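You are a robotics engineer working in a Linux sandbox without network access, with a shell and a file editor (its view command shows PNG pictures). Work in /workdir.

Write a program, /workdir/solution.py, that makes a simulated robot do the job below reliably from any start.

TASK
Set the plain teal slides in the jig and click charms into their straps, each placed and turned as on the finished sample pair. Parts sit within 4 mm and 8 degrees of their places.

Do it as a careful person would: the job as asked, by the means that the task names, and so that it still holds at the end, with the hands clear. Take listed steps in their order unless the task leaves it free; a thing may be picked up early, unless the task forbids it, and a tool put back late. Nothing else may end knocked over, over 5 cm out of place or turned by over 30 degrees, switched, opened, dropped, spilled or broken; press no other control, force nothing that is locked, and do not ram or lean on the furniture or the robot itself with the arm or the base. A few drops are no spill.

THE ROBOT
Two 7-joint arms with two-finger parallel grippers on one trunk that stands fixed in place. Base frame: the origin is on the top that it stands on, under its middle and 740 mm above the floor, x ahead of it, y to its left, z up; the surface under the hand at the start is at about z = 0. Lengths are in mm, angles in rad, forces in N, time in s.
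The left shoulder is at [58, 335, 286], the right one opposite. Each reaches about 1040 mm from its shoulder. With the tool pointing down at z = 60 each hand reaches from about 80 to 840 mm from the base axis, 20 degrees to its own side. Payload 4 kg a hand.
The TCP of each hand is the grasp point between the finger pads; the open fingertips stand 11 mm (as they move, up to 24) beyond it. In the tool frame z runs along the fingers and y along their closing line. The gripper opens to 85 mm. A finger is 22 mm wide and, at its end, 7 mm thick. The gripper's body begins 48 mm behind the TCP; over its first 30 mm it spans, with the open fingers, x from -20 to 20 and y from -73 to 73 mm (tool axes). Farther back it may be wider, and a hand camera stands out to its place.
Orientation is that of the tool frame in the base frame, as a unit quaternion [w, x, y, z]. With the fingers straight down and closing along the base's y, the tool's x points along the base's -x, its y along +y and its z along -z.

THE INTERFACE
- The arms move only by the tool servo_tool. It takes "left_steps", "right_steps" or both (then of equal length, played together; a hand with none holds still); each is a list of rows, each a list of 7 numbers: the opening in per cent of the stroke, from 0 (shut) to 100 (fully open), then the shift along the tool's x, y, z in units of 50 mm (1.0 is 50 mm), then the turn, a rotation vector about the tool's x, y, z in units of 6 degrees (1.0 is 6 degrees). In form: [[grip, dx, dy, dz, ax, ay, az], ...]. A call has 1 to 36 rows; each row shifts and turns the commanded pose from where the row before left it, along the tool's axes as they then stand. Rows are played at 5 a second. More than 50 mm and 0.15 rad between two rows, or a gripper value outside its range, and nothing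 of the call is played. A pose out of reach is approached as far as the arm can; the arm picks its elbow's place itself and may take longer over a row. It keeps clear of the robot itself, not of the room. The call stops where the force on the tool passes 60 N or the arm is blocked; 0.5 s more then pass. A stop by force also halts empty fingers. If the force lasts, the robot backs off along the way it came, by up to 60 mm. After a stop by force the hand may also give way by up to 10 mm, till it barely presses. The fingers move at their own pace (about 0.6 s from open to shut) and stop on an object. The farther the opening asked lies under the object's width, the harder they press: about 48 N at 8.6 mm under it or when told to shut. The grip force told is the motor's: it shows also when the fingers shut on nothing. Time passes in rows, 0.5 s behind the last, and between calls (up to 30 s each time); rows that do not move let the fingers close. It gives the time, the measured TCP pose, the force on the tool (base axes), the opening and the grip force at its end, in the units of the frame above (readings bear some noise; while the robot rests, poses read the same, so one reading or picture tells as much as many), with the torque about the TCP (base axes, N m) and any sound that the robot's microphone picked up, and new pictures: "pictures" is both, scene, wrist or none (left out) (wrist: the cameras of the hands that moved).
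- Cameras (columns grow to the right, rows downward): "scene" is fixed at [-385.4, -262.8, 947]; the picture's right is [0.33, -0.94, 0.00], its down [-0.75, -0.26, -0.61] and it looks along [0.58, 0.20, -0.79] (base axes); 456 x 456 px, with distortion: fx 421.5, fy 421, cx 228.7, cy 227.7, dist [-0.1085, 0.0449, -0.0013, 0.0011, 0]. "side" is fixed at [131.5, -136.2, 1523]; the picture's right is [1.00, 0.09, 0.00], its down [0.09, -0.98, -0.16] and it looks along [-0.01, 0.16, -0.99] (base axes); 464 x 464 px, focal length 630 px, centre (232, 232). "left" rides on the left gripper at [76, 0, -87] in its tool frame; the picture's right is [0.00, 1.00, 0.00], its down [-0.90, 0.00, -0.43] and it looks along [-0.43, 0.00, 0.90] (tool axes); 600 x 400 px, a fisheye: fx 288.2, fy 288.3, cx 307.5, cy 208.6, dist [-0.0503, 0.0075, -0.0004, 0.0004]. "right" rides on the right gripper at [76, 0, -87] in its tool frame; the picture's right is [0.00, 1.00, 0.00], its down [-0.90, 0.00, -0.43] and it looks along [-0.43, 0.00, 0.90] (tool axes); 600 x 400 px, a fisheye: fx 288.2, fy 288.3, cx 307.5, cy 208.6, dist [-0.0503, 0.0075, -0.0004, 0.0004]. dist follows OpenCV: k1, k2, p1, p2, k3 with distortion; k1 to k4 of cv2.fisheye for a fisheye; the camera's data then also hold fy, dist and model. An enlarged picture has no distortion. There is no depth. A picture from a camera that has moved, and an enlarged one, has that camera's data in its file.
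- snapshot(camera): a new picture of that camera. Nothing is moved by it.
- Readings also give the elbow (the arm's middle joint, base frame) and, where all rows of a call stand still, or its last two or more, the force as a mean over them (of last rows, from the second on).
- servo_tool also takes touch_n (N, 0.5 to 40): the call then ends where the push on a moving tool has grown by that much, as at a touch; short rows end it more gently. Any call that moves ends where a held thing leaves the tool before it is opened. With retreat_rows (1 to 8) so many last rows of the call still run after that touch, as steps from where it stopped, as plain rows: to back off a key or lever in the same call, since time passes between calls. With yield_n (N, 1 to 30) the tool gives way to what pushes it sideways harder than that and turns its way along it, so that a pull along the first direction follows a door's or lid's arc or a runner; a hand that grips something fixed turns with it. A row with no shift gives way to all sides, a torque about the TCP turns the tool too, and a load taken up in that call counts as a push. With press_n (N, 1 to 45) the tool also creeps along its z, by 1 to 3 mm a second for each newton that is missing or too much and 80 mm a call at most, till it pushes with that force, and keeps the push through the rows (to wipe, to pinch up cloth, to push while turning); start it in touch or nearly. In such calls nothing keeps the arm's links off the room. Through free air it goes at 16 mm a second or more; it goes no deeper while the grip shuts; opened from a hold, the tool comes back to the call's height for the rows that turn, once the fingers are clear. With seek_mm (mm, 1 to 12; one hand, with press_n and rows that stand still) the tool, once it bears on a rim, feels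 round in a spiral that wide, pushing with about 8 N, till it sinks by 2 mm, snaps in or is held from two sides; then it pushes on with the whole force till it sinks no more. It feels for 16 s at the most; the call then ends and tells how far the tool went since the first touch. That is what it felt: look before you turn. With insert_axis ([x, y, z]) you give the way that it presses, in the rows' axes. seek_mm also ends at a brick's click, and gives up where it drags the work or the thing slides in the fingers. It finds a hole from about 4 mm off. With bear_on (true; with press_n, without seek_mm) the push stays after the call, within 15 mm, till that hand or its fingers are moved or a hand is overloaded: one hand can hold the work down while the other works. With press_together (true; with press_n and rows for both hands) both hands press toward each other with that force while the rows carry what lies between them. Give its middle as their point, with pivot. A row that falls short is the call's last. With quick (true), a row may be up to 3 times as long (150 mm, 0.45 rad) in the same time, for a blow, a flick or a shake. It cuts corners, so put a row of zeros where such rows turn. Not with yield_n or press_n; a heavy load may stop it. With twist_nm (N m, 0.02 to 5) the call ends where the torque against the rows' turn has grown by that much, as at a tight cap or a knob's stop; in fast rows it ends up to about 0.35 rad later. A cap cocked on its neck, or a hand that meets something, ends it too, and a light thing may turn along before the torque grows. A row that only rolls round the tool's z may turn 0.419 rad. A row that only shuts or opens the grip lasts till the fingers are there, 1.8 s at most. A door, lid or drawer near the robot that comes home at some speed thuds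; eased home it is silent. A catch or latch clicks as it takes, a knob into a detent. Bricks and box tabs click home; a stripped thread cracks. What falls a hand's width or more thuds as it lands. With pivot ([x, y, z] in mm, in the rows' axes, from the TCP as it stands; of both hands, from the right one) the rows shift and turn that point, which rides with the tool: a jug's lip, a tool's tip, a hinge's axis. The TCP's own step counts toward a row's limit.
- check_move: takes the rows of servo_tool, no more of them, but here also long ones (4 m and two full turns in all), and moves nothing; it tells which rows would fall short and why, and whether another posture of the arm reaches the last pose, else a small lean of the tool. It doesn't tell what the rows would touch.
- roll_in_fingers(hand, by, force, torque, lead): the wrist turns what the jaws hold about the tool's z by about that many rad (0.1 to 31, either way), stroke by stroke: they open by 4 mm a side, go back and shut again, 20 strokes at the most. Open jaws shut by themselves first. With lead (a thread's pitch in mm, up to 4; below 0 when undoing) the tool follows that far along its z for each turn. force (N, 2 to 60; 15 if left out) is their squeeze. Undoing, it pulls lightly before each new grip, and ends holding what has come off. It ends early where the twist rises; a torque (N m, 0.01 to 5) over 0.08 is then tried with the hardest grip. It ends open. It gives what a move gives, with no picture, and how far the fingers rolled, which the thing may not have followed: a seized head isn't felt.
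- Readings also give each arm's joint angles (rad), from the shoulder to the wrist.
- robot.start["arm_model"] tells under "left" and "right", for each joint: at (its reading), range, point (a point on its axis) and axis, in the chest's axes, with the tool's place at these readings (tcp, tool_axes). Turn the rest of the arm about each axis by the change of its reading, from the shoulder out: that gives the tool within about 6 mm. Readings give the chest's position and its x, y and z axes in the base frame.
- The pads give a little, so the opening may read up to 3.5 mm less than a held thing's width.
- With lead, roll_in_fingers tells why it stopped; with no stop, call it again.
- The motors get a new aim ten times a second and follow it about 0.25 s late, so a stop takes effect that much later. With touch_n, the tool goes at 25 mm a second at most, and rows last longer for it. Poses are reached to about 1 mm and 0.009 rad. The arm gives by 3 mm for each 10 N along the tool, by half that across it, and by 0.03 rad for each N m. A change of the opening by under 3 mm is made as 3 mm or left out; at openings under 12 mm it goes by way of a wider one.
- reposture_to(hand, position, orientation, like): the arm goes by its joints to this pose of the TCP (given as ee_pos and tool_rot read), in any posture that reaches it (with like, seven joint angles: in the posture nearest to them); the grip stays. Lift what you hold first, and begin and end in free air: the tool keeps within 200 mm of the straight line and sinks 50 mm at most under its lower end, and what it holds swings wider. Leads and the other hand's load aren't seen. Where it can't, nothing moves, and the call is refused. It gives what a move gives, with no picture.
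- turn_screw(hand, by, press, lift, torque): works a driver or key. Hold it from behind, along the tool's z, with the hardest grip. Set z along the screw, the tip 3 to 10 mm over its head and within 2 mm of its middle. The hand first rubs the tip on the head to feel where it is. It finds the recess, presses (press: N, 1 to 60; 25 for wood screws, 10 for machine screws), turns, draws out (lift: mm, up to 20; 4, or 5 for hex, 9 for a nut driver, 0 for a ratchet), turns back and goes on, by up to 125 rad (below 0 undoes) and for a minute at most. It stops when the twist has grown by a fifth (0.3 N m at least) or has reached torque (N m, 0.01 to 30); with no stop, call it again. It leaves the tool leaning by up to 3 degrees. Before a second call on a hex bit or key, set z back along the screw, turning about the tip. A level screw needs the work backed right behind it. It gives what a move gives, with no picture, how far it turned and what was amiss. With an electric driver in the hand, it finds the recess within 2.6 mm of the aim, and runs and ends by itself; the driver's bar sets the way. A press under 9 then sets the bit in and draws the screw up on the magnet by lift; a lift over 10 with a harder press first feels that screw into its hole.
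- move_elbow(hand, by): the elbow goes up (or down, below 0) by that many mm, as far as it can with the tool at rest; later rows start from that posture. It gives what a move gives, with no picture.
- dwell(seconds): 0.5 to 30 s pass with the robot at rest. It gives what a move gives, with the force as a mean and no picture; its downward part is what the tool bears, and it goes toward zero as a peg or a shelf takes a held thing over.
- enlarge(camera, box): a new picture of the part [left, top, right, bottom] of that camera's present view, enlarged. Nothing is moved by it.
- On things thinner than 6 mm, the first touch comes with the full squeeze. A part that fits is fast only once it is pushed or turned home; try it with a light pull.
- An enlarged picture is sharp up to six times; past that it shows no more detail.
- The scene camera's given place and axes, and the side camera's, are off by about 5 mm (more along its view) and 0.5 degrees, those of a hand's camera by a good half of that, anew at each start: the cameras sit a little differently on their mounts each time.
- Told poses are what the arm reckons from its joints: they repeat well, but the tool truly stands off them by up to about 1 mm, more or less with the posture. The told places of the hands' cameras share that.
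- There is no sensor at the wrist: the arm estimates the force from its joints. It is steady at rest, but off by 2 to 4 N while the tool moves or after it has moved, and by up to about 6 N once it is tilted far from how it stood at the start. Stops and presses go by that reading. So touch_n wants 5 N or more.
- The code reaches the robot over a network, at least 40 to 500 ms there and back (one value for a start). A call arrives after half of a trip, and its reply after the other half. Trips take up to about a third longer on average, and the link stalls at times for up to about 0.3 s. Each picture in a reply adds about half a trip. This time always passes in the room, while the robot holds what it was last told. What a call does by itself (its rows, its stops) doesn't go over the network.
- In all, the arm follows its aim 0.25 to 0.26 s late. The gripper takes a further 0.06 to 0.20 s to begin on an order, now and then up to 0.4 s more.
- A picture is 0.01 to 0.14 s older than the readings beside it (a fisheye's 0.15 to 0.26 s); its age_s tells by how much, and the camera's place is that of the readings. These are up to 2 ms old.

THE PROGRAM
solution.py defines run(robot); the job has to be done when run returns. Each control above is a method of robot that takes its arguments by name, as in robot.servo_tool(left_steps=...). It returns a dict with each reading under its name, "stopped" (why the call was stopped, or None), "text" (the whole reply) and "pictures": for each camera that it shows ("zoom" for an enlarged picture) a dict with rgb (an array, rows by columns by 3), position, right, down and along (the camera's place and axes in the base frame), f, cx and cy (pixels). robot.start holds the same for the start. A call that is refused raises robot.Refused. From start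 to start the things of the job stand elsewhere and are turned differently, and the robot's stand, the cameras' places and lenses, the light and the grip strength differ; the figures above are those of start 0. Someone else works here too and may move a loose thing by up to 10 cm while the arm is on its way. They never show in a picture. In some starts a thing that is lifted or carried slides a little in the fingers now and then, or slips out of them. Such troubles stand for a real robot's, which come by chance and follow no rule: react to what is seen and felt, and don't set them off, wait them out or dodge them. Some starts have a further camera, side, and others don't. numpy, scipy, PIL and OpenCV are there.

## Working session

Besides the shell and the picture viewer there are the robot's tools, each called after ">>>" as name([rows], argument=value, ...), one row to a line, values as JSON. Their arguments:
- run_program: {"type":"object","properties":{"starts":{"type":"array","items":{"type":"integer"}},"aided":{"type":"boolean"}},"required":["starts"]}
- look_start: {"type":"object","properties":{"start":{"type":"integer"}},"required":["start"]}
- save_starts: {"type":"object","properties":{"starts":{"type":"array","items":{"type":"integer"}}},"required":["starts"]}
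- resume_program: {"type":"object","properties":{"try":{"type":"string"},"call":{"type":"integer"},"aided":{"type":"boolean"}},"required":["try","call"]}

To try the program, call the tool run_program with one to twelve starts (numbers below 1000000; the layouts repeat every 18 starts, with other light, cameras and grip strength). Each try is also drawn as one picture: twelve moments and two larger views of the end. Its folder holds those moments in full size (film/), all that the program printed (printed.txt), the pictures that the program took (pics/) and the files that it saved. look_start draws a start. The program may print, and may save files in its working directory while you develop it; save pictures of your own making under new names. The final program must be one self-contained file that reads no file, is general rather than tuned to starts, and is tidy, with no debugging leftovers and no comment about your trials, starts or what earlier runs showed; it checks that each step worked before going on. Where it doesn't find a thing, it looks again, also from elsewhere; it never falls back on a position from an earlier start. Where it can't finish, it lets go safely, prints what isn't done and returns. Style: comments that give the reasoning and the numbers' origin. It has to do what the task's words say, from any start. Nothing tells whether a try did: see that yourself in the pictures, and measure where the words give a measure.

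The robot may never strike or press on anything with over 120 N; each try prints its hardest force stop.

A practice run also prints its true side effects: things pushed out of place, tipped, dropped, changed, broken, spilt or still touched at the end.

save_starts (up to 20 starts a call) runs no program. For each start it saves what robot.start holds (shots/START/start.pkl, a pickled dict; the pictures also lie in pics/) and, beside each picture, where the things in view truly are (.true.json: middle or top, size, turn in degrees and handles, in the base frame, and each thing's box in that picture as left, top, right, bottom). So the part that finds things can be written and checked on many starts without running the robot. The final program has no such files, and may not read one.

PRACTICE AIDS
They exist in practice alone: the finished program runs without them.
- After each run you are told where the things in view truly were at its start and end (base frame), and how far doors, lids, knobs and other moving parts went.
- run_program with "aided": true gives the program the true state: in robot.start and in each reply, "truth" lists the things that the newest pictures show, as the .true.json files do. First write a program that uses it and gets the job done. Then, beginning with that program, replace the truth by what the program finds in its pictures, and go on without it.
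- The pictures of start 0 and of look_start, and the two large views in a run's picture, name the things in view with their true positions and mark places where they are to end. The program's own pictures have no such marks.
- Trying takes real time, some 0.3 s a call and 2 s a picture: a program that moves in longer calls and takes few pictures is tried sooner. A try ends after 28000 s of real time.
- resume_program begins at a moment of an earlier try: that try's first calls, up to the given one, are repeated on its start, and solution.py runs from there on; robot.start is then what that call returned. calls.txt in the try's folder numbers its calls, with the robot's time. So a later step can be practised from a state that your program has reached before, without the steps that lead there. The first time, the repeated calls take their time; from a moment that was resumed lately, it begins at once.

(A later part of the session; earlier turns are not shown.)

>>> run_program(starts=[112,113,114,115,116,117,118,119,120,121,122,138])

```text
start 112: the program ran to its end; ended at 409 s after 236 calls; force stops 0; side effects: none; picture: runs/041_start112/film.png
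truly, at the start (base frame, mm): plain teal left-foot slide middle [461.0, 411.0, 30.0], turned -121.0 degrees; plain teal right-foot slide middle [342.0, 249.0, 30.0], turned -87.0 degrees; star charm middle [37.0, -163.0, 9.0], turned -153.0 degrees; heart charm middle [479.0, -201.0, 8.0], turned 158.0 degrees; fish charm middle [444.0, -31.0, 7.0], turned 164.0 degrees; flower charm middle [333.0, -301.0, 9.0], turned -40.0 degrees; flower charm middle [512.0, -118.0, 9.0], turned -178.0 degrees; star charm middle [462.0, -112.0, 9.0], turned 152.0 degrees; heart charm middle [183.0, 204.0, 11.0], turned 80.0 degrees; fish charm middle [395.0, -290.0, 7.0], turned 178.0 degrees; leaf charm middle [365.0, -135.0, 15.0], turned -75.0 degrees; cloud charm middle [415.0, -186.0, 15.0], turned -150.0 degrees; sample sign middle [584.0, -175.0, 46.0], turned -90.0 degrees; finished right-foot sample middle [575.0, -8.0, 38.0], turned -90.0 degrees; charm rack middle [315.0, -160.0, 7.0], turned -90.0 degrees; finished left-foot sample middle [575.0, 98.0, 38.0], turned -90.0 degrees
truly, at the end (base frame, mm): plain teal left-foot slide middle [309.0, 98.0, 39.0], turned -90.0 degrees; plain teal right-foot slide middle [309.0, -7.0, 39.0], turned -90.0 degrees; star charm middle [37.0, -163.0, 9.0], turned -153.0 degrees; heart charm middle [359.0, 83.0, 70.0], turned -90.0 degrees; fish charm middle [444.0, -31.0, 7.0], turned 164.0 degrees; flower charm middle [333.0, -301.0, 9.0], turned -40.0 degrees; flower charm middle [512.0, -118.0, 9.0], turned -178.0 degrees; star charm middle [462.0, -112.0, 9.0], turned 152.0 degrees; heart charm middle [455.0, 341.0, 9.0], turned -12.0 degrees; fish charm middle [395.0, -290.0, 7.0], turned 178.0 degrees
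rms(socket.shape)
    ~~~~~~~~~~~~~~~~~~~~~^^^^^^^^^^^^^^
  File "solution.py", line 1959, in find_lost_charms
    self.find_charms(shape, self.look_again())
    ~~~~~~~~~~~~~~~~^^^^^^^^^^^^^^^^^^^^^^^^^^
  File "solution.py", line 1926, in find_charms
    self.charms.append(self.survey.find(shape.name, partial(self.survey.charm_at, shape), near))
                       ~~~~~~~~~~~~~~~~^^^^^^^^^^^^^^^^^^^^^^^^^^^^^^^^^^^^^^^^^^^^^^^^^^^^^^^^
  File "solution.py", line 1421, in find
    return confirm(*spot)
  File "solution.py", line 1520, in charm_at
    if any(solid.distance_to(carry(pose, MIDDLE[None])) < 3 for solid in known):
       ~~~^^^^^^^^^^^^^^^^^^^^^^^^^^^^^^^^^^^^^^^^^^^^^^^^^^^^^^^^^^^^^^^^^^^^^
  File "solution.py", line 1520, in <genexpr>
    if any(solid.distance_to(carry(pose, MIDDLE[None])) < 3 for solid in known):
           ~~~~~~~~~~~~~~~~~^^^^^^^^^^^^^^^^^^^^^^^^^^^
TypeError: Socket.distance_to() missing 1 required positional argument: 'far'
Traceback (most recent call last):
  File "solution.py", line 2491, in run
    try: _run(robot)
         ~~~~^^^^^^^
  File "solution.py", line 2412, in run
    left = job.work()
  File "solution.py", line 2391, in work
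    self.fill_all()
    ~~~~~~~~~~~~~^^
  File "solution.py", line 2378, in fill_all
    self.persist(self.fill, socket)
    ~~~~~~~~~~~~^^^^^^^^^^^^^^^^^^^
  File "solution.py", line 2338, in persist
    return step(*arguments)
  File "solution.py", line 2295, in fill
    self.find_lost_charms(socket.shape)
    ~~~~~~~~~~~~~~~~~~~~~^^^^^^^^^^^^^^
  File "solution.py", line 1959, in find_lost_charms
    self.find_charms(shape, self.look_again())
    ~~~~~~~~~~~~~~~~^^^^^^^^^^^^^^^^^^^^^^^^^^
  File "solution.py", line 1926, in find_charms
    self.charms.append(self.survey.find(shape.name, partial(self.survey.charm_at, shape), near))
                       ~~~~~~~~~~~~~~~~^^^^^^^^^^^^^^^^^^^^^^^^^^^^^^^^^^^^^^^^^^^^^^^^^^^^^^^^
  File "solution.py", line 1421, in find
    return confirm(*spot)
  File "solution.py", line 1520, in charm_at
    if any(solid.distance_to(carry(pose, MIDDLE[None])) < 3 for solid in known):
       ~~~^^^^^^^^^^^^^^^^^^^^^^^^^^^^^^^^^^^^^^^^^^^^^^^^^^^^^^^^^^^^^^^^^^^^^
  File "solution.py", line 1520, in <genexpr>
    if any(solid.distance_to(carry(pose, MIDDLE[None])) < 3 for solid in known):
           ~~~~~~~~~~~~~~~~~^^^^^^^^^^^^^^^^^^^^^^^^^^^
TypeError: Socket.distance_to() missing 1 required positional argument: 'far'

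 236   409 real 394 cpu 30

start 113: the program ran to its end; ended at 463 s after 325 calls; force stops 0; side effects: none; picture: runs/041_start113/film.png
truly, at the start (base frame, mm): plain teal left-foot slide middle [362.0, 287.0, 30.0], turned 1.0 degrees; plain teal right-foot slide middle [174.0, 70.0, 30.0], turned -92.0 degrees; star charm middle [398.0, -208.0, 8.0], turned -125.0 degrees; heart charm middle [220.0, -429.0, 8.0], turned -47.0 degrees; fish charm middle [307.0, -397.0, 7.0], turned 176.0 degrees; flower charm middle [201.0, -245.0, 11.0], turned 179.0 degrees; flower charm middle [106.0, -214.0, 9.0], turned -80.0 degrees; star charm middle [330.0, -463.0, 9.0], turned -97.0 degrees; heart charm middle [113.0, -135.0, 11.0], turned -177.0 degrees; fish charm middle [443.0, -316.0, 7.0], turned -15.0 degrees; cloud charm middle [365.0, -336.0, 15.0], turned -150.0 degrees; sandal strap middle [435.0, -670.0, 35.0], turned -95.0 degrees; left-foot massage sole middle [265.0, -595.0, 15.0], turned -92.0 degrees; sample sign middle [534.0, -325.0, 46.0], turned -90.0 degrees; leaf charm middle [315.0, -285.0, 15.0], turned -75.0 degrees; finished left-foot sample middle [525.0, -52.0, 38.0], turned -90.0 degrees
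truly, at the end (base frame, mm): plain teal left-foot slide middle [259.0, -50.0, 39.0], turned -90.0 degrees; plain teal right-foot slide middle [260.0, -158.0, 39.0], turned -90.0 degrees; star charm middle [398.0, -208.0, 8.0], turned -125.0 degrees; heart charm middle [273.0, -144.0, 70.0], turned -89.0 degrees; fish charm middle [307.0, -397.0, 7.0], turned 176.0 degrees; flower charm middle [201.0, 114.0, 11.0], turned -89.0 degrees; flower charm middle [310.0, -144.0, 70.0], turned -30.0 degrees; star charm middle [330.0, -463.0, 9.0], turned -97.0 degrees; heart charm middle [309.0, -65.0, 70.0], turned -90.0 degrees; fish charm middle [443.0, -316.0, 7.0], turned -15.0 degrees
rms(socket.shape)
    ~~~~~~~~~~~~~~~~~~~~~^^^^^^^^^^^^^^
  File "solution.py", line 1959, in find_lost_charms
    self.find_charms(shape, self.look_again())
    ~~~~~~~~~~~~~~~~^^^^^^^^^^^^^^^^^^^^^^^^^^
  File "solution.py", line 1926, in find_charms
    self.charms.append(self.survey.find(shape.name, partial(self.survey.charm_at, shape), near))
                       ~~~~~~~~~~~~~~~~^^^^^^^^^^^^^^^^^^^^^^^^^^^^^^^^^^^^^^^^^^^^^^^^^^^^^^^^
  File "solution.py", line 1421, in find
    return confirm(*spot)
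  File "solution.py", line 1520, in charm_at
    if any(solid.distance_to(carry(pose, MIDDLE[None])) < 3 for solid in known):
       ~~~^^^^^^^^^^^^^^^^^^^^^^^^^^^^^^^^^^^^^^^^^^^^^^^^^^^^^^^^^^^^^^^^^^^^^
  File "solution.py", line 1520, in <genexpr>
    if any(solid.distance_to(carry(pose, MIDDLE[None])) < 3 for solid in known):
           ~~~~~~~~~~~~~~~~~^^^^^^^^^^^^^^^^^^^^^^^^^^^
TypeError: Socket.distance_to() missing 1 required positional argument: 'far'
Traceback (most recent call last):
  File "solution.py", line 2491, in run
    try: _run(robot)
         ~~~~^^^^^^^
  File "solution.py", line 2412, in run
    left = job.work()
  File "solution.py", line 2391, in work
    self.fill_all()
    ~~~~~~~~~~~~~^^
  File "solution.py", line 2378, in fill_all
    self.persist(self.fill, socket)
    ~~~~~~~~~~~~^^^^^^^^^^^^^^^^^^^
  File "solution.py", line 2338, in persist
    return step(*arguments)
  File "solution.py", line 2295, in fill
    self.find_lost_charms(socket.shape)
    ~~~~~~~~~~~~~~~~~~~~~^^^^^^^^^^^^^^
  File "solution.py", line 1959, in find_lost_charms
    self.find_charms(shape, self.look_again())
    ~~~~~~~~~~~~~~~~^^^^^^^^^^^^^^^^^^^^^^^^^^
  File "solution.py", line 1926, in find_charms
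    self.charms.append(self.survey.find(shape.name, partial(self.survey.charm_at, shape), near))
                       ~~~~~~~~~~~~~~~~^^^^^^^^^^^^^^^^^^^^^^^^^^^^^^^^^^^^^^^^^^^^^^^^^^^^^^^^
  File "solution.py", line 1421, in find
    return confirm(*spot)
  File "solution.py", line 1520, in charm_at
    if any(solid.distance_to(carry(pose, MIDDLE[None])) < 3 for solid in known):
       ~~~^^^^^^^^^^^^^^^^^^^^^^^^^^^^^^^^^^^^^^^^^^^^^^^^^^^^^^^^^^^^^^^^^^^^^
  File "solution.py", line 1520, in <genexpr>
    if any(solid.distance_to(carry(pose, MIDDLE[None])) < 3 for solid in known):
           ~~~~~~~~~~~~~~~~~^^^^^^^^^^^^^^^^^^^^^^^^^^^
TypeError: Socket.distance_to() missing 1 required positional argument: 'far'

 325   463 real 474 cpu 38

start 114: the program ran to its end; ended at 404 s after 272 calls; force stops 0; side effects: none; picture: runs/041_start114/film.png
truly, at the start (base frame, mm): plain teal left-foot slide middle [370.0, 361.0, 30.0], turned 88.0 degrees; plain teal right-foot slide middle [225.0, 197.0, 30.0], turned -69.0 degrees; star charm middle [260.0, -346.0, 9.0], turned -104.0 degrees; heart charm middle [164.0, -142.0, 11.0], turned 14.0 degrees; fish charm middle [23.0, -104.0, 7.0], turned 101.0 degrees; flower charm middle [188.0, -306.0, 9.0], turned 62.0 degrees; flower charm middle [395.0, -128.0, 9.0], turned -168.0 degrees; star charm middle [442.0, -154.0, 9.0], turned -18.0 degrees; heart charm middle [91.0, -250.0, 11.0], turned -97.0 degrees; fish charm middle [438.0, -201.0, 7.0], turned -83.0 degrees; sample sign middle [534.0, -225.0, 46.0], turned -90.0 degrees; cloud charm middle [365.0, -236.0, 15.0], turned -150.0 degrees; sandal strap middle [435.0, -570.0, 35.0], turned -95.0 degrees; left-foot massage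 sole middle [265.0, -495.0, 15.0], turned -92.0 degrees; leaf charm middle [315.0, -185.0, 15.0], turned -75.0 degrees; finished left-foot sample middle [525.0, 48.0, 38.0], turned -90.0 degrees
truly, at the end (base frame, mm): plain teal left-foot slide middle [259.0, 48.0, 39.0], turned -90.0 degrees; plain teal right-foot slide middle [260.0, -58.0, 39.0], turned -90.0 degrees; star charm middle [260.0, -346.0, 9.0], turned -104.0 degrees; heart charm middle [274.0, -44.0, 70.0], turned -90.0 degrees; fish charm middle [23.0, -104.0, 7.0], turned 101.0 degrees; flower charm middle [188.0, -306.0, 9.0], turned 62.0 degrees; flower charm middle [395.0, -128.0, 9.0], turned -168.0 degrees; star charm middle [442.0, -154.0, 9.0], turned -18.0 degrees; heart charm middle [502.0, 209.0, 11.0], turned -52.0 degrees; fish charm middle [438.0, -201.0, 7.0], turned -83.0 degrees
rms(socket.shape)
    ~~~~~~~~~~~~~~~~~~~~~^^^^^^^^^^^^^^
  File "solution.py", line 1959, in find_lost_charms
    self.find_charms(shape, self.look_again())
    ~~~~~~~~~~~~~~~~^^^^^^^^^^^^^^^^^^^^^^^^^^
  File "solution.py", line 1926, in find_charms
    self.charms.append(self.survey.find(shape.name, partial(self.survey.charm_at, shape), near))
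                       ~~~~~~~~~~~~~~~~^^^^^^^^^^^^^^^^^^^^^^^^^^^^^^^^^^^^^^^^^^^^^^^^^^^^^^^^
  File "solution.py", line 1421, in find
    return confirm(*spot)
  File "solution.py", line 1520, in charm_at
    if any(solid.distance_to(carry(pose, MIDDLE[None])) < 3 for solid in known):
       ~~~^^^^^^^^^^^^^^^^^^^^^^^^^^^^^^^^^^^^^^^^^^^^^^^^^^^^^^^^^^^^^^^^^^^^^
  File "solution.py", line 1520, in <genexpr>
    if any(solid.distance_to(carry(pose, MIDDLE[None])) < 3 for solid in known):
           ~~~~~~~~~~~~~~~~~^^^^^^^^^^^^^^^^^^^^^^^^^^^
TypeError: Socket.distance_to() missing 1 required positional argument: 'far'
Traceback (most recent call last):
  File "solution.py", line 2491, in run
    try: _run(robot)
         ~~~~^^^^^^^
  File "solution.py", line 2412, in run
    left = job.work()
  File "solution.py", line 2391, in work
    self.fill_all()
    ~~~~~~~~~~~~~^^
  File "solution.py", line 2378, in fill_all
    self.persist(self.fill, socket)
    ~~~~~~~~~~~~^^^^^^^^^^^^^^^^^^^
  File "solution.py", line 2338, in persist
    return step(*arguments)
  File "solution.py", line 2295, in fill
    self.find_lost_charms(socket.shape)
    ~~~~~~~~~~~~~~~~~~~~~^^^^^^^^^^^^^^
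  File "solution.py", line 1959, in find_lost_charms
    self.find_charms(shape, self.look_again())
    ~~~~~~~~~~~~~~~~^^^^^^^^^^^^^^^^^^^^^^^^^^
  File "solution.py", line 1926, in find_charms
    self.charms.append(self.survey.find(shape.name, partial(self.survey.charm_at, shape), near))
                       ~~~~~~~~~~~~~~~~^^^^^^^^^^^^^^^^^^^^^^^^^^^^^^^^^^^^^^^^^^^^^^^^^^^^^^^^
  File "solution.py", line 1421, in find
    return confirm(*spot)
  File "solution.py", line 1520, in charm_at
    if any(solid.distance_to(carry(pose, MIDDLE[None])) < 3 for solid in known):
       ~~~^^^^^^^^^^^^^^^^^^^^^^^^^^^^^^^^^^^^^^^^^^^^^^^^^^^^^^^^^^^^^^^^^^^^^
  File "solution.py", line 1520, in <genexpr>
    if any(solid.distance_to(carry(pose, MIDDLE[None])) < 3 for solid in known):
           ~~~~~~~~~~~~~~~~~^^^^^^^^^^^^^^^^^^^^^^^^^^^
TypeError: Socket.distance_to() missing 1 required positional argument: 'far'

 272   404 real 421 cpu 43

start 115: the program ran to its end; ended at 370 s after 245 calls; force stops 0; side effects: none; picture: runs/041_start115/film.png
truly, at the start (base frame, mm): plain teal left-foot slide middle [189.0, 668.0, 30.0], turned -38.0 degrees; plain teal right-foot slide middle [249.0, 434.0, 30.0], turned -104.0 degrees; star charm middle [130.0, 237.0, 9.0], turned 58.0 degrees; heart charm middle [88.0, 188.0, 8.0], turned -161.0 degrees; fish charm middle [20.0, 162.0, 7.0], turned -16.0 degrees; flower charm middle [121.0, 13.0, 9.0], turned 63.0 degrees; flower charm middle [147.0, 220.0, 9.0], turned 57.0 degrees; star charm middle [359.0, -112.0, 9.0], turned 50.0 degrees; heart charm middle [445.0, 126.0, 7.0], turned 68.0 degrees; fish charm middle [348.0, -66.0, 7.0], turned -109.0 degrees; cloud charm middle [415.0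, 14.0, 15.0], turned -150.0 degrees; leaf charm middle [365.0, 65.0, 15.0], turned -75.0 degrees; charm rack middle [315.0, 40.0, 7.0], turned -90.0 degrees; sample sign middle [584.0, 25.0, 46.0], turned -90.0 degrees; finished left-foot sample middle [575.0, 298.0, 38.0], turned -90.0 degrees; finished right-foot sample middle [575.0, 192.0, 38.0], turned -90.0 degrees
truly, at the end (base frame, mm): plain teal left-foot slide middle [309.0, 296.0, 39.0], turned -91.0 degrees; plain teal right-foot slide middle [309.0, 193.0, 39.0], turned -90.0 degrees; star charm middle [130.0, 237.0, 9.0], turned 58.0 degrees; heart charm middle [359.0, 281.0, 70.0], turned -90.0 degrees; fish charm middle [20.0, 162.0, 7.0], turned -16.0 degrees; flower charm middle [121.0, 13.0, 9.0], turned 63.0 degrees; flower charm middle [147.0, 220.0, 9.0], turned 57.0 degrees; star charm middle [359.0, -112.0, 9.0], turned 50.0 degrees; heart charm middle [139.0, -90.0, 7.0], turned -22.0 degrees; fish charm middle [348.0, -66.0, 7.0], turned -109.0 degrees
rms(socket.shape)
    ~~~~~~~~~~~~~~~~~~~~~^^^^^^^^^^^^^^
  File "solution.py", line 1959, in find_lost_charms
    self.find_charms(shape, self.look_again())
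    ~~~~~~~~~~~~~~~~^^^^^^^^^^^^^^^^^^^^^^^^^^
  File "solution.py", line 1926, in find_charms
    self.charms.append(self.survey.find(shape.name, partial(self.survey.charm_at, shape), near))
                       ~~~~~~~~~~~~~~~~^^^^^^^^^^^^^^^^^^^^^^^^^^^^^^^^^^^^^^^^^^^^^^^^^^^^^^^^
  File "solution.py", line 1421, in find
    return confirm(*spot)
  File "solution.py", line 1520, in charm_at
    if any(solid.distance_to(carry(pose, MIDDLE[None])) < 3 for solid in known):
       ~~~^^^^^^^^^^^^^^^^^^^^^^^^^^^^^^^^^^^^^^^^^^^^^^^^^^^^^^^^^^^^^^^^^^^^^
  File "solution.py", line 1520, in <genexpr>
    if any(solid.distance_to(carry(pose, MIDDLE[None])) < 3 for solid in known):
           ~~~~~~~~~~~~~~~~~^^^^^^^^^^^^^^^^^^^^^^^^^^^
TypeError: Socket.distance_to() missing 1 required positional argument: 'far'
Traceback (most recent call last):
  File "solution.py", line 2491, in run
    try: _run(robot)
         ~~~~^^^^^^^
  File "solution.py", line 2412, in run
    left = job.work()
  File "solution.py", line 2391, in work
    self.fill_all()
    ~~~~~~~~~~~~~^^
  File "solution.py", line 2378, in fill_all
    self.persist(self.fill, socket)
    ~~~~~~~~~~~~^^^^^^^^^^^^^^^^^^^
  File "solution.py", line 2338, in persist
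    return step(*arguments)
  File "solution.py", line 2295, in fill
    self.find_lost_charms(socket.shape)
    ~~~~~~~~~~~~~~~~~~~~~^^^^^^^^^^^^^^
  File "solution.py", line 1959, in find_lost_charms
    self.find_charms(shape, self.look_again())
    ~~~~~~~~~~~~~~~~^^^^^^^^^^^^^^^^^^^^^^^^^^
  File "solution.py", line 1926, in find_charms
    self.charms.append(self.survey.find(shape.name, partial(self.survey.charm_at, shape), near))
                       ~~~~~~~~~~~~~~~~^^^^^^^^^^^^^^^^^^^^^^^^^^^^^^^^^^^^^^^^^^^^^^^^^^^^^^^^
  File "solution.py", line 1421, in find
    return confirm(*spot)
  File "solution.py", line 1520, in charm_at
    if any(solid.distance_to(carry(pose, MIDDLE[None])) < 3 for solid in known):
       ~~~^^^^^^^^^^^^^^^^^^^^^^^^^^^^^^^^^^^^^^^^^^^^^^^^^^^^^^^^^^^^^^^^^^^^^
  File "solution.py", line 1520, in <genexpr>
    if any(solid.distance_to(carry(pose, MIDDLE[None])) < 3 for solid in known):
           ~~~~~~~~~~~~~~~~~^^^^^^^^^^^^^^^^^^^^^^^^^^^
TypeError: Socket.distance_to() missing 1 required positional argument: 'far'

 245   370 real 390 cpu 37

start 116: the program ran to its end; ended at 576 s after 406 calls; force stops 0; side effects: none; picture: runs/041_start116/film.png
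truly, at the start (base frame, mm): plain teal left-foot slide middle [422.0, 450.0, 30.0], turned -60.0 degrees; plain teal right-foot slide middle [272.0, 283.0, 30.0], turned -85.0 degrees; star charm middle [263.0, -92.0, 9.0], turned -144.0 degrees; heart charm middle [135.0, -24.0, 8.0], turned 95.0 degrees; fish charm middle [102.0, -85.0, 7.0], turned 104.0 degrees; flower charm middle [135.0, -234.0, 9.0], turned -103.0 degrees; flower charm middle [107.0, 15.0, 9.0], turned 93.0 degrees; star charm middle [509.0, -184.0, 9.0], turned 7.0 degrees; heart charm middle [373.0, -282.0, 11.0], turned 34.0 degrees; fish charm middle [477.0, -103.0, 7.0], turned -41.0 degrees; cloud charm middle [415.0, -186.0, 15.0], turned -150.0 degrees; leaf charm middle [365.0, -135.0, 15.0], turned -75.0 degrees; sample sign middle [584.0, -175.0, 46.0], turned -90.0 degrees; charm rack middle [315.0, -160.0, 7.0], turned -90.0 degrees; finished left-foot sample middle [575.0, 98.0, 38.0], turned -90.0 degrees; finished right-foot sample middle [575.0, -8.0, 38.0], turned -90.0 degrees
truly, at the end (base frame, mm): plain teal left-foot slide middle [309.0, 98.0, 39.0], turned -91.0 degrees; plain teal right-foot slide middle [310.0, -8.0, 39.0], turned -90.0 degrees; star charm middle [361.0, -24.0, 70.0], turned -162.0 degrees; heart charm middle [359.0, 83.0, 70.0], turned -90.0 degrees; fish charm middle [499.0, 271.0, 7.0], turned -165.0 degrees; flower charm middle [361.0, 6.0, 70.0], turned -30.0 degrees; flower charm middle [323.0, 83.0, 70.0], turned 90.0 degrees; star charm middle [359.0, 113.0, 70.0], turned 54.0 degrees; heart charm middle [324.0, 6.0, 70.0], turned -94.0 degrees; fish charm middle [324.0, 113.0, 70.0], turned -90.0 degrees
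rms(socket.shape)
    ~~~~~~~~~~~~~~~~~~~~~^^^^^^^^^^^^^^
  File "solution.py", line 1959, in find_lost_charms
    self.find_charms(shape, self.look_again())
    ~~~~~~~~~~~~~~~~^^^^^^^^^^^^^^^^^^^^^^^^^^
  File "solution.py", line 1926, in find_charms
    self.charms.append(self.survey.find(shape.name, partial(self.survey.charm_at, shape), near))
                       ~~~~~~~~~~~~~~~~^^^^^^^^^^^^^^^^^^^^^^^^^^^^^^^^^^^^^^^^^^^^^^^^^^^^^^^^
  File "solution.py", line 1421, in find
    return confirm(*spot)
  File "solution.py", line 1520, in charm_at
    if any(solid.distance_to(carry(pose, MIDDLE[None])) < 3 for solid in known):
       ~~~^^^^^^^^^^^^^^^^^^^^^^^^^^^^^^^^^^^^^^^^^^^^^^^^^^^^^^^^^^^^^^^^^^^^^
  File "solution.py", line 1520, in <genexpr>
    if any(solid.distance_to(carry(pose, MIDDLE[None])) < 3 for solid in known):
           ~~~~~~~~~~~~~~~~~^^^^^^^^^^^^^^^^^^^^^^^^^^^
TypeError: Socket.distance_to() missing 1 required positional argument: 'far'
Traceback (most recent call last):
  File "solution.py", line 2491, in run
    try: _run(robot)
         ~~~~^^^^^^^
  File "solution.py", line 2412, in run
    left = job.work()
  File "solution.py", line 2391, in work
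    self.fill_all()
    ~~~~~~~~~~~~~^^
  File "solution.py", line 2378, in fill_all
    self.persist(self.fill, socket)
    ~~~~~~~~~~~~^^^^^^^^^^^^^^^^^^^
  File "solution.py", line 2338, in persist
    return step(*arguments)
  File "solution.py", line 2295, in fill
    self.find_lost_charms(socket.shape)
    ~~~~~~~~~~~~~~~~~~~~~^^^^^^^^^^^^^^
  File "solution.py", line 1959, in find_lost_charms
    self.find_charms(shape, self.look_again())
    ~~~~~~~~~~~~~~~~^^^^^^^^^^^^^^^^^^^^^^^^^^
  File "solution.py", line 1926, in find_charms
    self.charms.append(self.survey.find(shape.name, partial(self.survey.charm_at, shape), near))
                       ~~~~~~~~~~~~~~~~^^^^^^^^^^^^^^^^^^^^^^^^^^^^^^^^^^^^^^^^^^^^^^^^^^^^^^^^
  File "solution.py", line 1421, in find
    return confirm(*spot)
  File "solution.py", line 1520, in charm_at
    if any(solid.distance_to(carry(pose, MIDDLE[None])) < 3 for solid in known):
       ~~~^^^^^^^^^^^^^^^^^^^^^^^^^^^^^^^^^^^^^^^^^^^^^^^^^^^^^^^^^^^^^^^^^^^^^
  File "solution.py", line 1520, in <genexpr>
    if any(solid.distance_to(carry(pose, MIDDLE[None])) < 3 for solid in known):
           ~~~~~~~~~~~~~~~~~^^^^^^^^^^^^^^^^^^^^^^^^^^^
TypeError: Socket.distance_to() missing 1 required positional argument: 'far'

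 406   576 real 615 cpu 52

start 117: the program ran to its end; ended at 417 s after 232 calls; force stops 0; side effects: none; picture: runs/041_start117/film.png
truly, at the start (base frame, mm): plain teal left-foot slide middle [273.0, 442.0, 30.0], turned -65.0 degrees; plain teal right-foot slide middle [271.0, 238.0, 30.0], turned 83.0 degrees; star charm middle [118.0, 15.0, 9.0], turned 137.0 degrees; heart charm middle [362.0, -85.0, 6.0], turned -71.0 degrees; fish charm middle [107.0, -223.0, 7.0], turned -178.0 degrees; flower charm middle [348.0, -275.0, 9.0], turned -176.0 degrees; flower charm middle [242.0, -299.0, 9.0], turned 18.0 degrees; star charm middle [498.0, -120.0, 9.0], turned 107.0 degrees; heart charm middle [216.0, -90.0, 8.0], turned 159.0 degrees; fish charm middle [150.0, -114.0, 7.0], turned 176.0 degrees; cloud charm middle [415.0, -186.0, 15.0], turned -150.0 degrees; sample sign middle [584.0, -175.0, 46.0], turned -90.0 degrees; leaf charm middle [365.0, -135.0, 15.0], turned -75.0 degrees; finished left-foot sample middle [575.0, 98.0, 38.0], turned -90.0 degrees; charm rack middle [315.0, -160.0, 7.0], turned -90.0 degrees; sandal strap middle [485.0, -520.0, 35.0], turned -95.0 degrees
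truly, at the end (base frame, mm): plain teal left-foot slide middle [309.0, 97.0, 39.0], turned -90.0 degrees; plain teal right-foot slide middle [309.0, -7.0, 39.0], turned -90.0 degrees; star charm middle [118.0, 15.0, 9.0], turned 137.0 degrees; heart charm middle [359.0, 83.0, 70.0], turned -90.0 degrees; fish charm middle [107.0, -223.0, 7.0], turned -178.0 degrees; flower charm middle [348.0, -275.0, 9.0], turned -176.0 degrees; flower charm middle [242.0, -299.0, 9.0], turned 18.0 degrees; star charm middle [498.0, -120.0, 9.0], turned 107.0 degrees; heart charm middle [498.0, 269.0, 8.0], turned -156.0 degrees; fish charm middle [150.0, -114.0, 7.0], turned 176.0 degrees
rms(socket.shape)
    ~~~~~~~~~~~~~~~~~~~~~^^^^^^^^^^^^^^
  File "solution.py", line 1959, in find_lost_charms
    self.find_charms(shape, self.look_again())
    ~~~~~~~~~~~~~~~~^^^^^^^^^^^^^^^^^^^^^^^^^^
  File "solution.py", line 1926, in find_charms
    self.charms.append(self.survey.find(shape.name, partial(self.survey.charm_at, shape), near))
                       ~~~~~~~~~~~~~~~~^^^^^^^^^^^^^^^^^^^^^^^^^^^^^^^^^^^^^^^^^^^^^^^^^^^^^^^^
  File "solution.py", line 1421, in find
    return confirm(*spot)
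  File "solution.py", line 1520, in charm_at
    if any(solid.distance_to(carry(pose, MIDDLE[None])) < 3 for solid in known):
       ~~~^^^^^^^^^^^^^^^^^^^^^^^^^^^^^^^^^^^^^^^^^^^^^^^^^^^^^^^^^^^^^^^^^^^^^
  File "solution.py", line 1520, in <genexpr>
    if any(solid.distance_to(carry(pose, MIDDLE[None])) < 3 for solid in known):
           ~~~~~~~~~~~~~~~~~^^^^^^^^^^^^^^^^^^^^^^^^^^^
TypeError: Socket.distance_to() missing 1 required positional argument: 'far'
Traceback (most recent call last):
  File "solution.py", line 2491, in run
    try: _run(robot)
         ~~~~^^^^^^^
  File "solution.py", line 2412, in run
    left = job.work()
  File "solution.py", line 2391, in work
    self.fill_all()
    ~~~~~~~~~~~~~^^
  File "solution.py", line 2378, in fill_all
    self.persist(self.fill, socket)
    ~~~~~~~~~~~~^^^^^^^^^^^^^^^^^^^
  File "solution.py", line 2338, in persist
    return step(*arguments)
  File "solution.py", line 2295, in fill
    self.find_lost_charms(socket.shape)
    ~~~~~~~~~~~~~~~~~~~~~^^^^^^^^^^^^^^
  File "solution.py", line 1959, in find_lost_charms
    self.find_charms(shape, self.look_again())
    ~~~~~~~~~~~~~~~~^^^^^^^^^^^^^^^^^^^^^^^^^^
  File "solution.py", line 1926, in find_charms
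    self.charms.append(self.survey.find(shape.name, partial(self.survey.charm_at, shape), near))
                       ~~~~~~~~~~~~~~~~^^^^^^^^^^^^^^^^^^^^^^^^^^^^^^^^^^^^^^^^^^^^^^^^^^^^^^^^
  File "solution.py", line 1421, in find
    return confirm(*spot)
  File "solution.py", line 1520, in charm_at
    if any(solid.distance_to(carry(pose, MIDDLE[None])) < 3 for solid in known):
       ~~~^^^^^^^^^^^^^^^^^^^^^^^^^^^^^^^^^^^^^^^^^^^^^^^^^^^^^^^^^^^^^^^^^^^^^
  File "solution.py", line 1520, in <genexpr>
    if any(solid.distance_to(carry(pose, MIDDLE[None])) < 3 for solid in known):
           ~~~~~~~~~~~~~~~~~^^^^^^^^^^^^^^^^^^^^^^^^^^^
TypeError: Socket.distance_to() missing 1 required positional argument: 'far'

 232   416 real 398 cpu 35

start 118: the program ran to its end; ended at 459 s after 330 calls; force stops 0; side effects: none; picture: runs/041_start118/film.png
truly, at the start (base frame, mm): plain teal left-foot slide middle [421.0, 312.0, 30.0], turned 8.0 degrees; plain teal right-foot slide middle [223.0, 161.0, 30.0], turned 128.0 degrees; star charm middle [81.0, -26.0, 9.0], turned 60.0 degrees; heart charm middle [504.0, -246.0, 8.0], turned -82.0 degrees; fish charm middle [175.0, -168.0, 7.0], turned 104.0 degrees; flower charm middle [142.0, -218.0, 9.0], turned -23.0 degrees; flower charm middle [67.0, -124.0, 9.0], turned -87.0 degrees; star charm middle [346.0, -191.0, 11.0], turned -27.0 degrees; heart charm middle [413.0, -355.0, 11.0], turned 10.0 degrees; fish charm middle [119.0, -275.0, 7.0], turned 160.0 degrees; finished left-foot sample middle [575.0, -2.0, 38.0], turned -90.0 degrees; sandal strap middle [485.0, -620.0, 35.0], turned -95.0 degrees; sample sign middle [584.0, -275.0, 46.0], turned -90.0 degrees; cloud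 charm middle [415.0, -286.0, 15.0], turned -150.0 degrees; finished right-foot sample middle [575.0, -108.0, 38.0], turned -90.0 degrees; left-foot massage sole middle [315.0, -545.0, 15.0], turned -92.0 degrees
truly, at the end (base frame, mm): plain teal left-foot slide middle [309.0, -3.0, 39.0], turned -90.0 degrees; plain teal right-foot slide middle [310.0, -110.0, 39.0], turned -90.0 degrees; star charm middle [360.0, -126.0, 70.0], turned 126.0 degrees; heart charm middle [359.0, -18.0, 70.0], turned -89.0 degrees; fish charm middle [175.0, -168.0, 7.0], turned 104.0 degrees; flower charm middle [361.0, -96.0, 70.0], turned 29.0 degrees; flower charm middle [323.0, -18.0, 70.0], turned -31.0 degrees; star charm middle [469.0, 180.0, 11.0], turned 18.0 degrees; heart charm middle [324.0, -96.0, 70.0], turned -91.0 degrees; fish charm middle [119.0, -275.0, 7.0], turned 160.0 degrees
rms(socket.shape)
    ~~~~~~~~~~~~~~~~~~~~~^^^^^^^^^^^^^^
  File "solution.py", line 1959, in find_lost_charms
    self.find_charms(shape, self.look_again())
    ~~~~~~~~~~~~~~~~^^^^^^^^^^^^^^^^^^^^^^^^^^
  File "solution.py", line 1926, in find_charms
    self.charms.append(self.survey.find(shape.name, partial(self.survey.charm_at, shape), near))
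                       ~~~~~~~~~~~~~~~~^^^^^^^^^^^^^^^^^^^^^^^^^^^^^^^^^^^^^^^^^^^^^^^^^^^^^^^^
  File "solution.py", line 1421, in find
    return confirm(*spot)
  File "solution.py", line 1520, in charm_at
    if any(solid.distance_to(carry(pose, MIDDLE[None])) < 3 for solid in known):
       ~~~^^^^^^^^^^^^^^^^^^^^^^^^^^^^^^^^^^^^^^^^^^^^^^^^^^^^^^^^^^^^^^^^^^^^^
  File "solution.py", line 1520, in <genexpr>
    if any(solid.distance_to(carry(pose, MIDDLE[None])) < 3 for solid in known):
           ~~~~~~~~~~~~~~~~~^^^^^^^^^^^^^^^^^^^^^^^^^^^
TypeError: Socket.distance_to() missing 1 required positional argument: 'far'
Traceback (most recent call last):
  File "solution.py", line 2491, in run
    try: _run(robot)
         ~~~~^^^^^^^
  File "solution.py", line 2412, in run
    left = job.work()
  File "solution.py", line 2391, in work
    self.fill_all()
    ~~~~~~~~~~~~~^^
  File "solution.py", line 2378, in fill_all
    self.persist(self.fill, socket)
    ~~~~~~~~~~~~^^^^^^^^^^^^^^^^^^^
  File "solution.py", line 2338, in persist
    return step(*arguments)
  File "solution.py", line 2295, in fill
    self.find_lost_charms(socket.shape)
    ~~~~~~~~~~~~~~~~~~~~~^^^^^^^^^^^^^^
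  File "solution.py", line 1959, in find_lost_charms
    self.find_charms(shape, self.look_again())
    ~~~~~~~~~~~~~~~~^^^^^^^^^^^^^^^^^^^^^^^^^^
  File "solution.py", line 1926, in find_charms
    self.charms.append(self.survey.find(shape.name, partial(self.survey.charm_at, shape), near))
                       ~~~~~~~~~~~~~~~~^^^^^^^^^^^^^^^^^^^^^^^^^^^^^^^^^^^^^^^^^^^^^^^^^^^^^^^^
  File "solution.py", line 1421, in find
    return confirm(*spot)
  File "solution.py", line 1520, in charm_at
    if any(solid.distance_to(carry(pose, MIDDLE[None])) < 3 for solid in known):
       ~~~^^^^^^^^^^^^^^^^^^^^^^^^^^^^^^^^^^^^^^^^^^^^^^^^^^^^^^^^^^^^^^^^^^^^^
  File "solution.py", line 1520, in <genexpr>
    if any(solid.distance_to(carry(pose, MIDDLE[None])) < 3 for solid in known):
           ~~~~~~~~~~~~~~~~~^^^^^^^^^^^^^^^^^^^^^^^^^^^
TypeError: Socket.distance_to() missing 1 required positional argument: 'far'

 330   459 real 501 cpu 44

start 119: the program ran to its end; ended at 413 s after 227 calls; force stops 0; side effects: none; picture: runs/041_start119/film.png
truly, at the start (base frame, mm): plain teal left-foot slide middle [322.0, 338.0, 30.0], turned -68.0 degrees; plain teal right-foot slide middle [367.0, 161.0, 30.0], turned -90.0 degrees; star charm middle [444.0, -125.0, 8.0], turned 104.0 degrees; heart charm middle [101.0, -108.0, 8.0], turned 116.0 degrees; fish charm middle [483.0, -342.0, 7.0], turned -40.0 degrees; flower charm middle [472.0, -198.0, 9.0], turned 55.0 degrees; flower charm middle [393.0, -363.0, 9.0], turned -66.0 degrees; star charm middle [201.0, -323.0, 8.0], turned 92.0 degrees; heart charm middle [276.0, -184.0, 13.0], turned 3.0 degrees; fish charm middle [127.0, -48.0, 7.0], turned -87.0 degrees; cloud charm middle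 [415.0, -286.0, 15.0], turned -150.0 degrees; leaf charm middle [365.0, -235.0, 15.0], turned -75.0 degrees; sample sign middle [584.0, -275.0, 46.0], turned -90.0 degrees; charm rack middle [315.0, -260.0, 7.0], turned -90.0 degrees; finished left-foot sample middle [575.0, -2.0, 38.0], turned -90.0 degrees; finished right-foot sample middle [575.0, -108.0, 38.0], turned -90.0 degrees
truly, at the end (base frame, mm): plain teal left-foot slide middle [309.0, -2.0, 39.0], turned -90.0 degrees; plain teal right-foot slide middle [308.0, -106.0, 39.0], turned -89.0 degrees; star charm middle [444.0, -125.0, 8.0], turned 103.0 degrees; heart charm middle [322.0, -91.0, 70.0], turned -89.0 degrees; fish charm middle [483.0, -342.0, 7.0], turned -40.0 degrees; flower charm middle [472.0, -198.0, 9.0], turned 55.0 degrees; flower charm middle [393.0, -363.0, 9.0], turned -66.0 degrees; star charm middle [201.0, -323.0, 8.0], turned 92.0 degrees; heart charm middle [439.0, -233.0, 21.0], turned -157.0 degrees; fish charm middle [127.0, -48.0, 7.0], turned -87.0 degrees
rms(socket.shape)
    ~~~~~~~~~~~~~~~~~~~~~^^^^^^^^^^^^^^
  File "solution.py", line 1959, in find_lost_charms
    self.find_charms(shape, self.look_again())
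    ~~~~~~~~~~~~~~~~^^^^^^^^^^^^^^^^^^^^^^^^^^
  File "solution.py", line 1926, in find_charms
    self.charms.append(self.survey.find(shape.name, partial(self.survey.charm_at, shape), near))
                       ~~~~~~~~~~~~~~~~^^^^^^^^^^^^^^^^^^^^^^^^^^^^^^^^^^^^^^^^^^^^^^^^^^^^^^^^
  File "solution.py", line 1421, in find
    return confirm(*spot)
  File "solution.py", line 1520, in charm_at
    if any(solid.distance_to(carry(pose, MIDDLE[None])) < 3 for solid in known):
       ~~~^^^^^^^^^^^^^^^^^^^^^^^^^^^^^^^^^^^^^^^^^^^^^^^^^^^^^^^^^^^^^^^^^^^^^
  File "solution.py", line 1520, in <genexpr>
    if any(solid.distance_to(carry(pose, MIDDLE[None])) < 3 for solid in known):
           ~~~~~~~~~~~~~~~~~^^^^^^^^^^^^^^^^^^^^^^^^^^^
TypeError: Socket.distance_to() missing 1 required positional argument: 'far'
Traceback (most recent call last):
  File "solution.py", line 2491, in run
    try: _run(robot)
         ~~~~^^^^^^^
  File "solution.py", line 2412, in run
    left = job.work()
  File "solution.py", line 2391, in work
    self.fill_all()
    ~~~~~~~~~~~~~^^
  File "solution.py", line 2378, in fill_all
    self.persist(self.fill, socket)
    ~~~~~~~~~~~~^^^^^^^^^^^^^^^^^^^
  File "solution.py", line 2338, in persist
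    return step(*arguments)
  File "solution.py", line 2295, in fill
    self.find_lost_charms(socket.shape)
    ~~~~~~~~~~~~~~~~~~~~~^^^^^^^^^^^^^^
  File "solution.py", line 1959, in find_lost_charms
    self.find_charms(shape, self.look_again())
    ~~~~~~~~~~~~~~~~^^^^^^^^^^^^^^^^^^^^^^^^^^
  File "solution.py", line 1926, in find_charms
    self.charms.append(self.survey.find(shape.name, partial(self.survey.charm_at, shape), near))
                       ~~~~~~~~~~~~~~~~^^^^^^^^^^^^^^^^^^^^^^^^^^^^^^^^^^^^^^^^^^^^^^^^^^^^^^^^
  File "solution.py", line 1421, in find
    return confirm(*spot)
  File "solution.py", line 1520, in charm_at
    if any(solid.distance_to(carry(pose, MIDDLE[None])) < 3 for solid in known):
       ~~~^^^^^^^^^^^^^^^^^^^^^^^^^^^^^^^^^^^^^^^^^^^^^^^^^^^^^^^^^^^^^^^^^^^^^
  File "solution.py", line 1520, in <genexpr>
    if any(solid.distance_to(carry(pose, MIDDLE[None])) < 3 for solid in known):
           ~~~~~~~~~~~~~~~~~^^^^^^^^^^^^^^^^^^^^^^^^^^^
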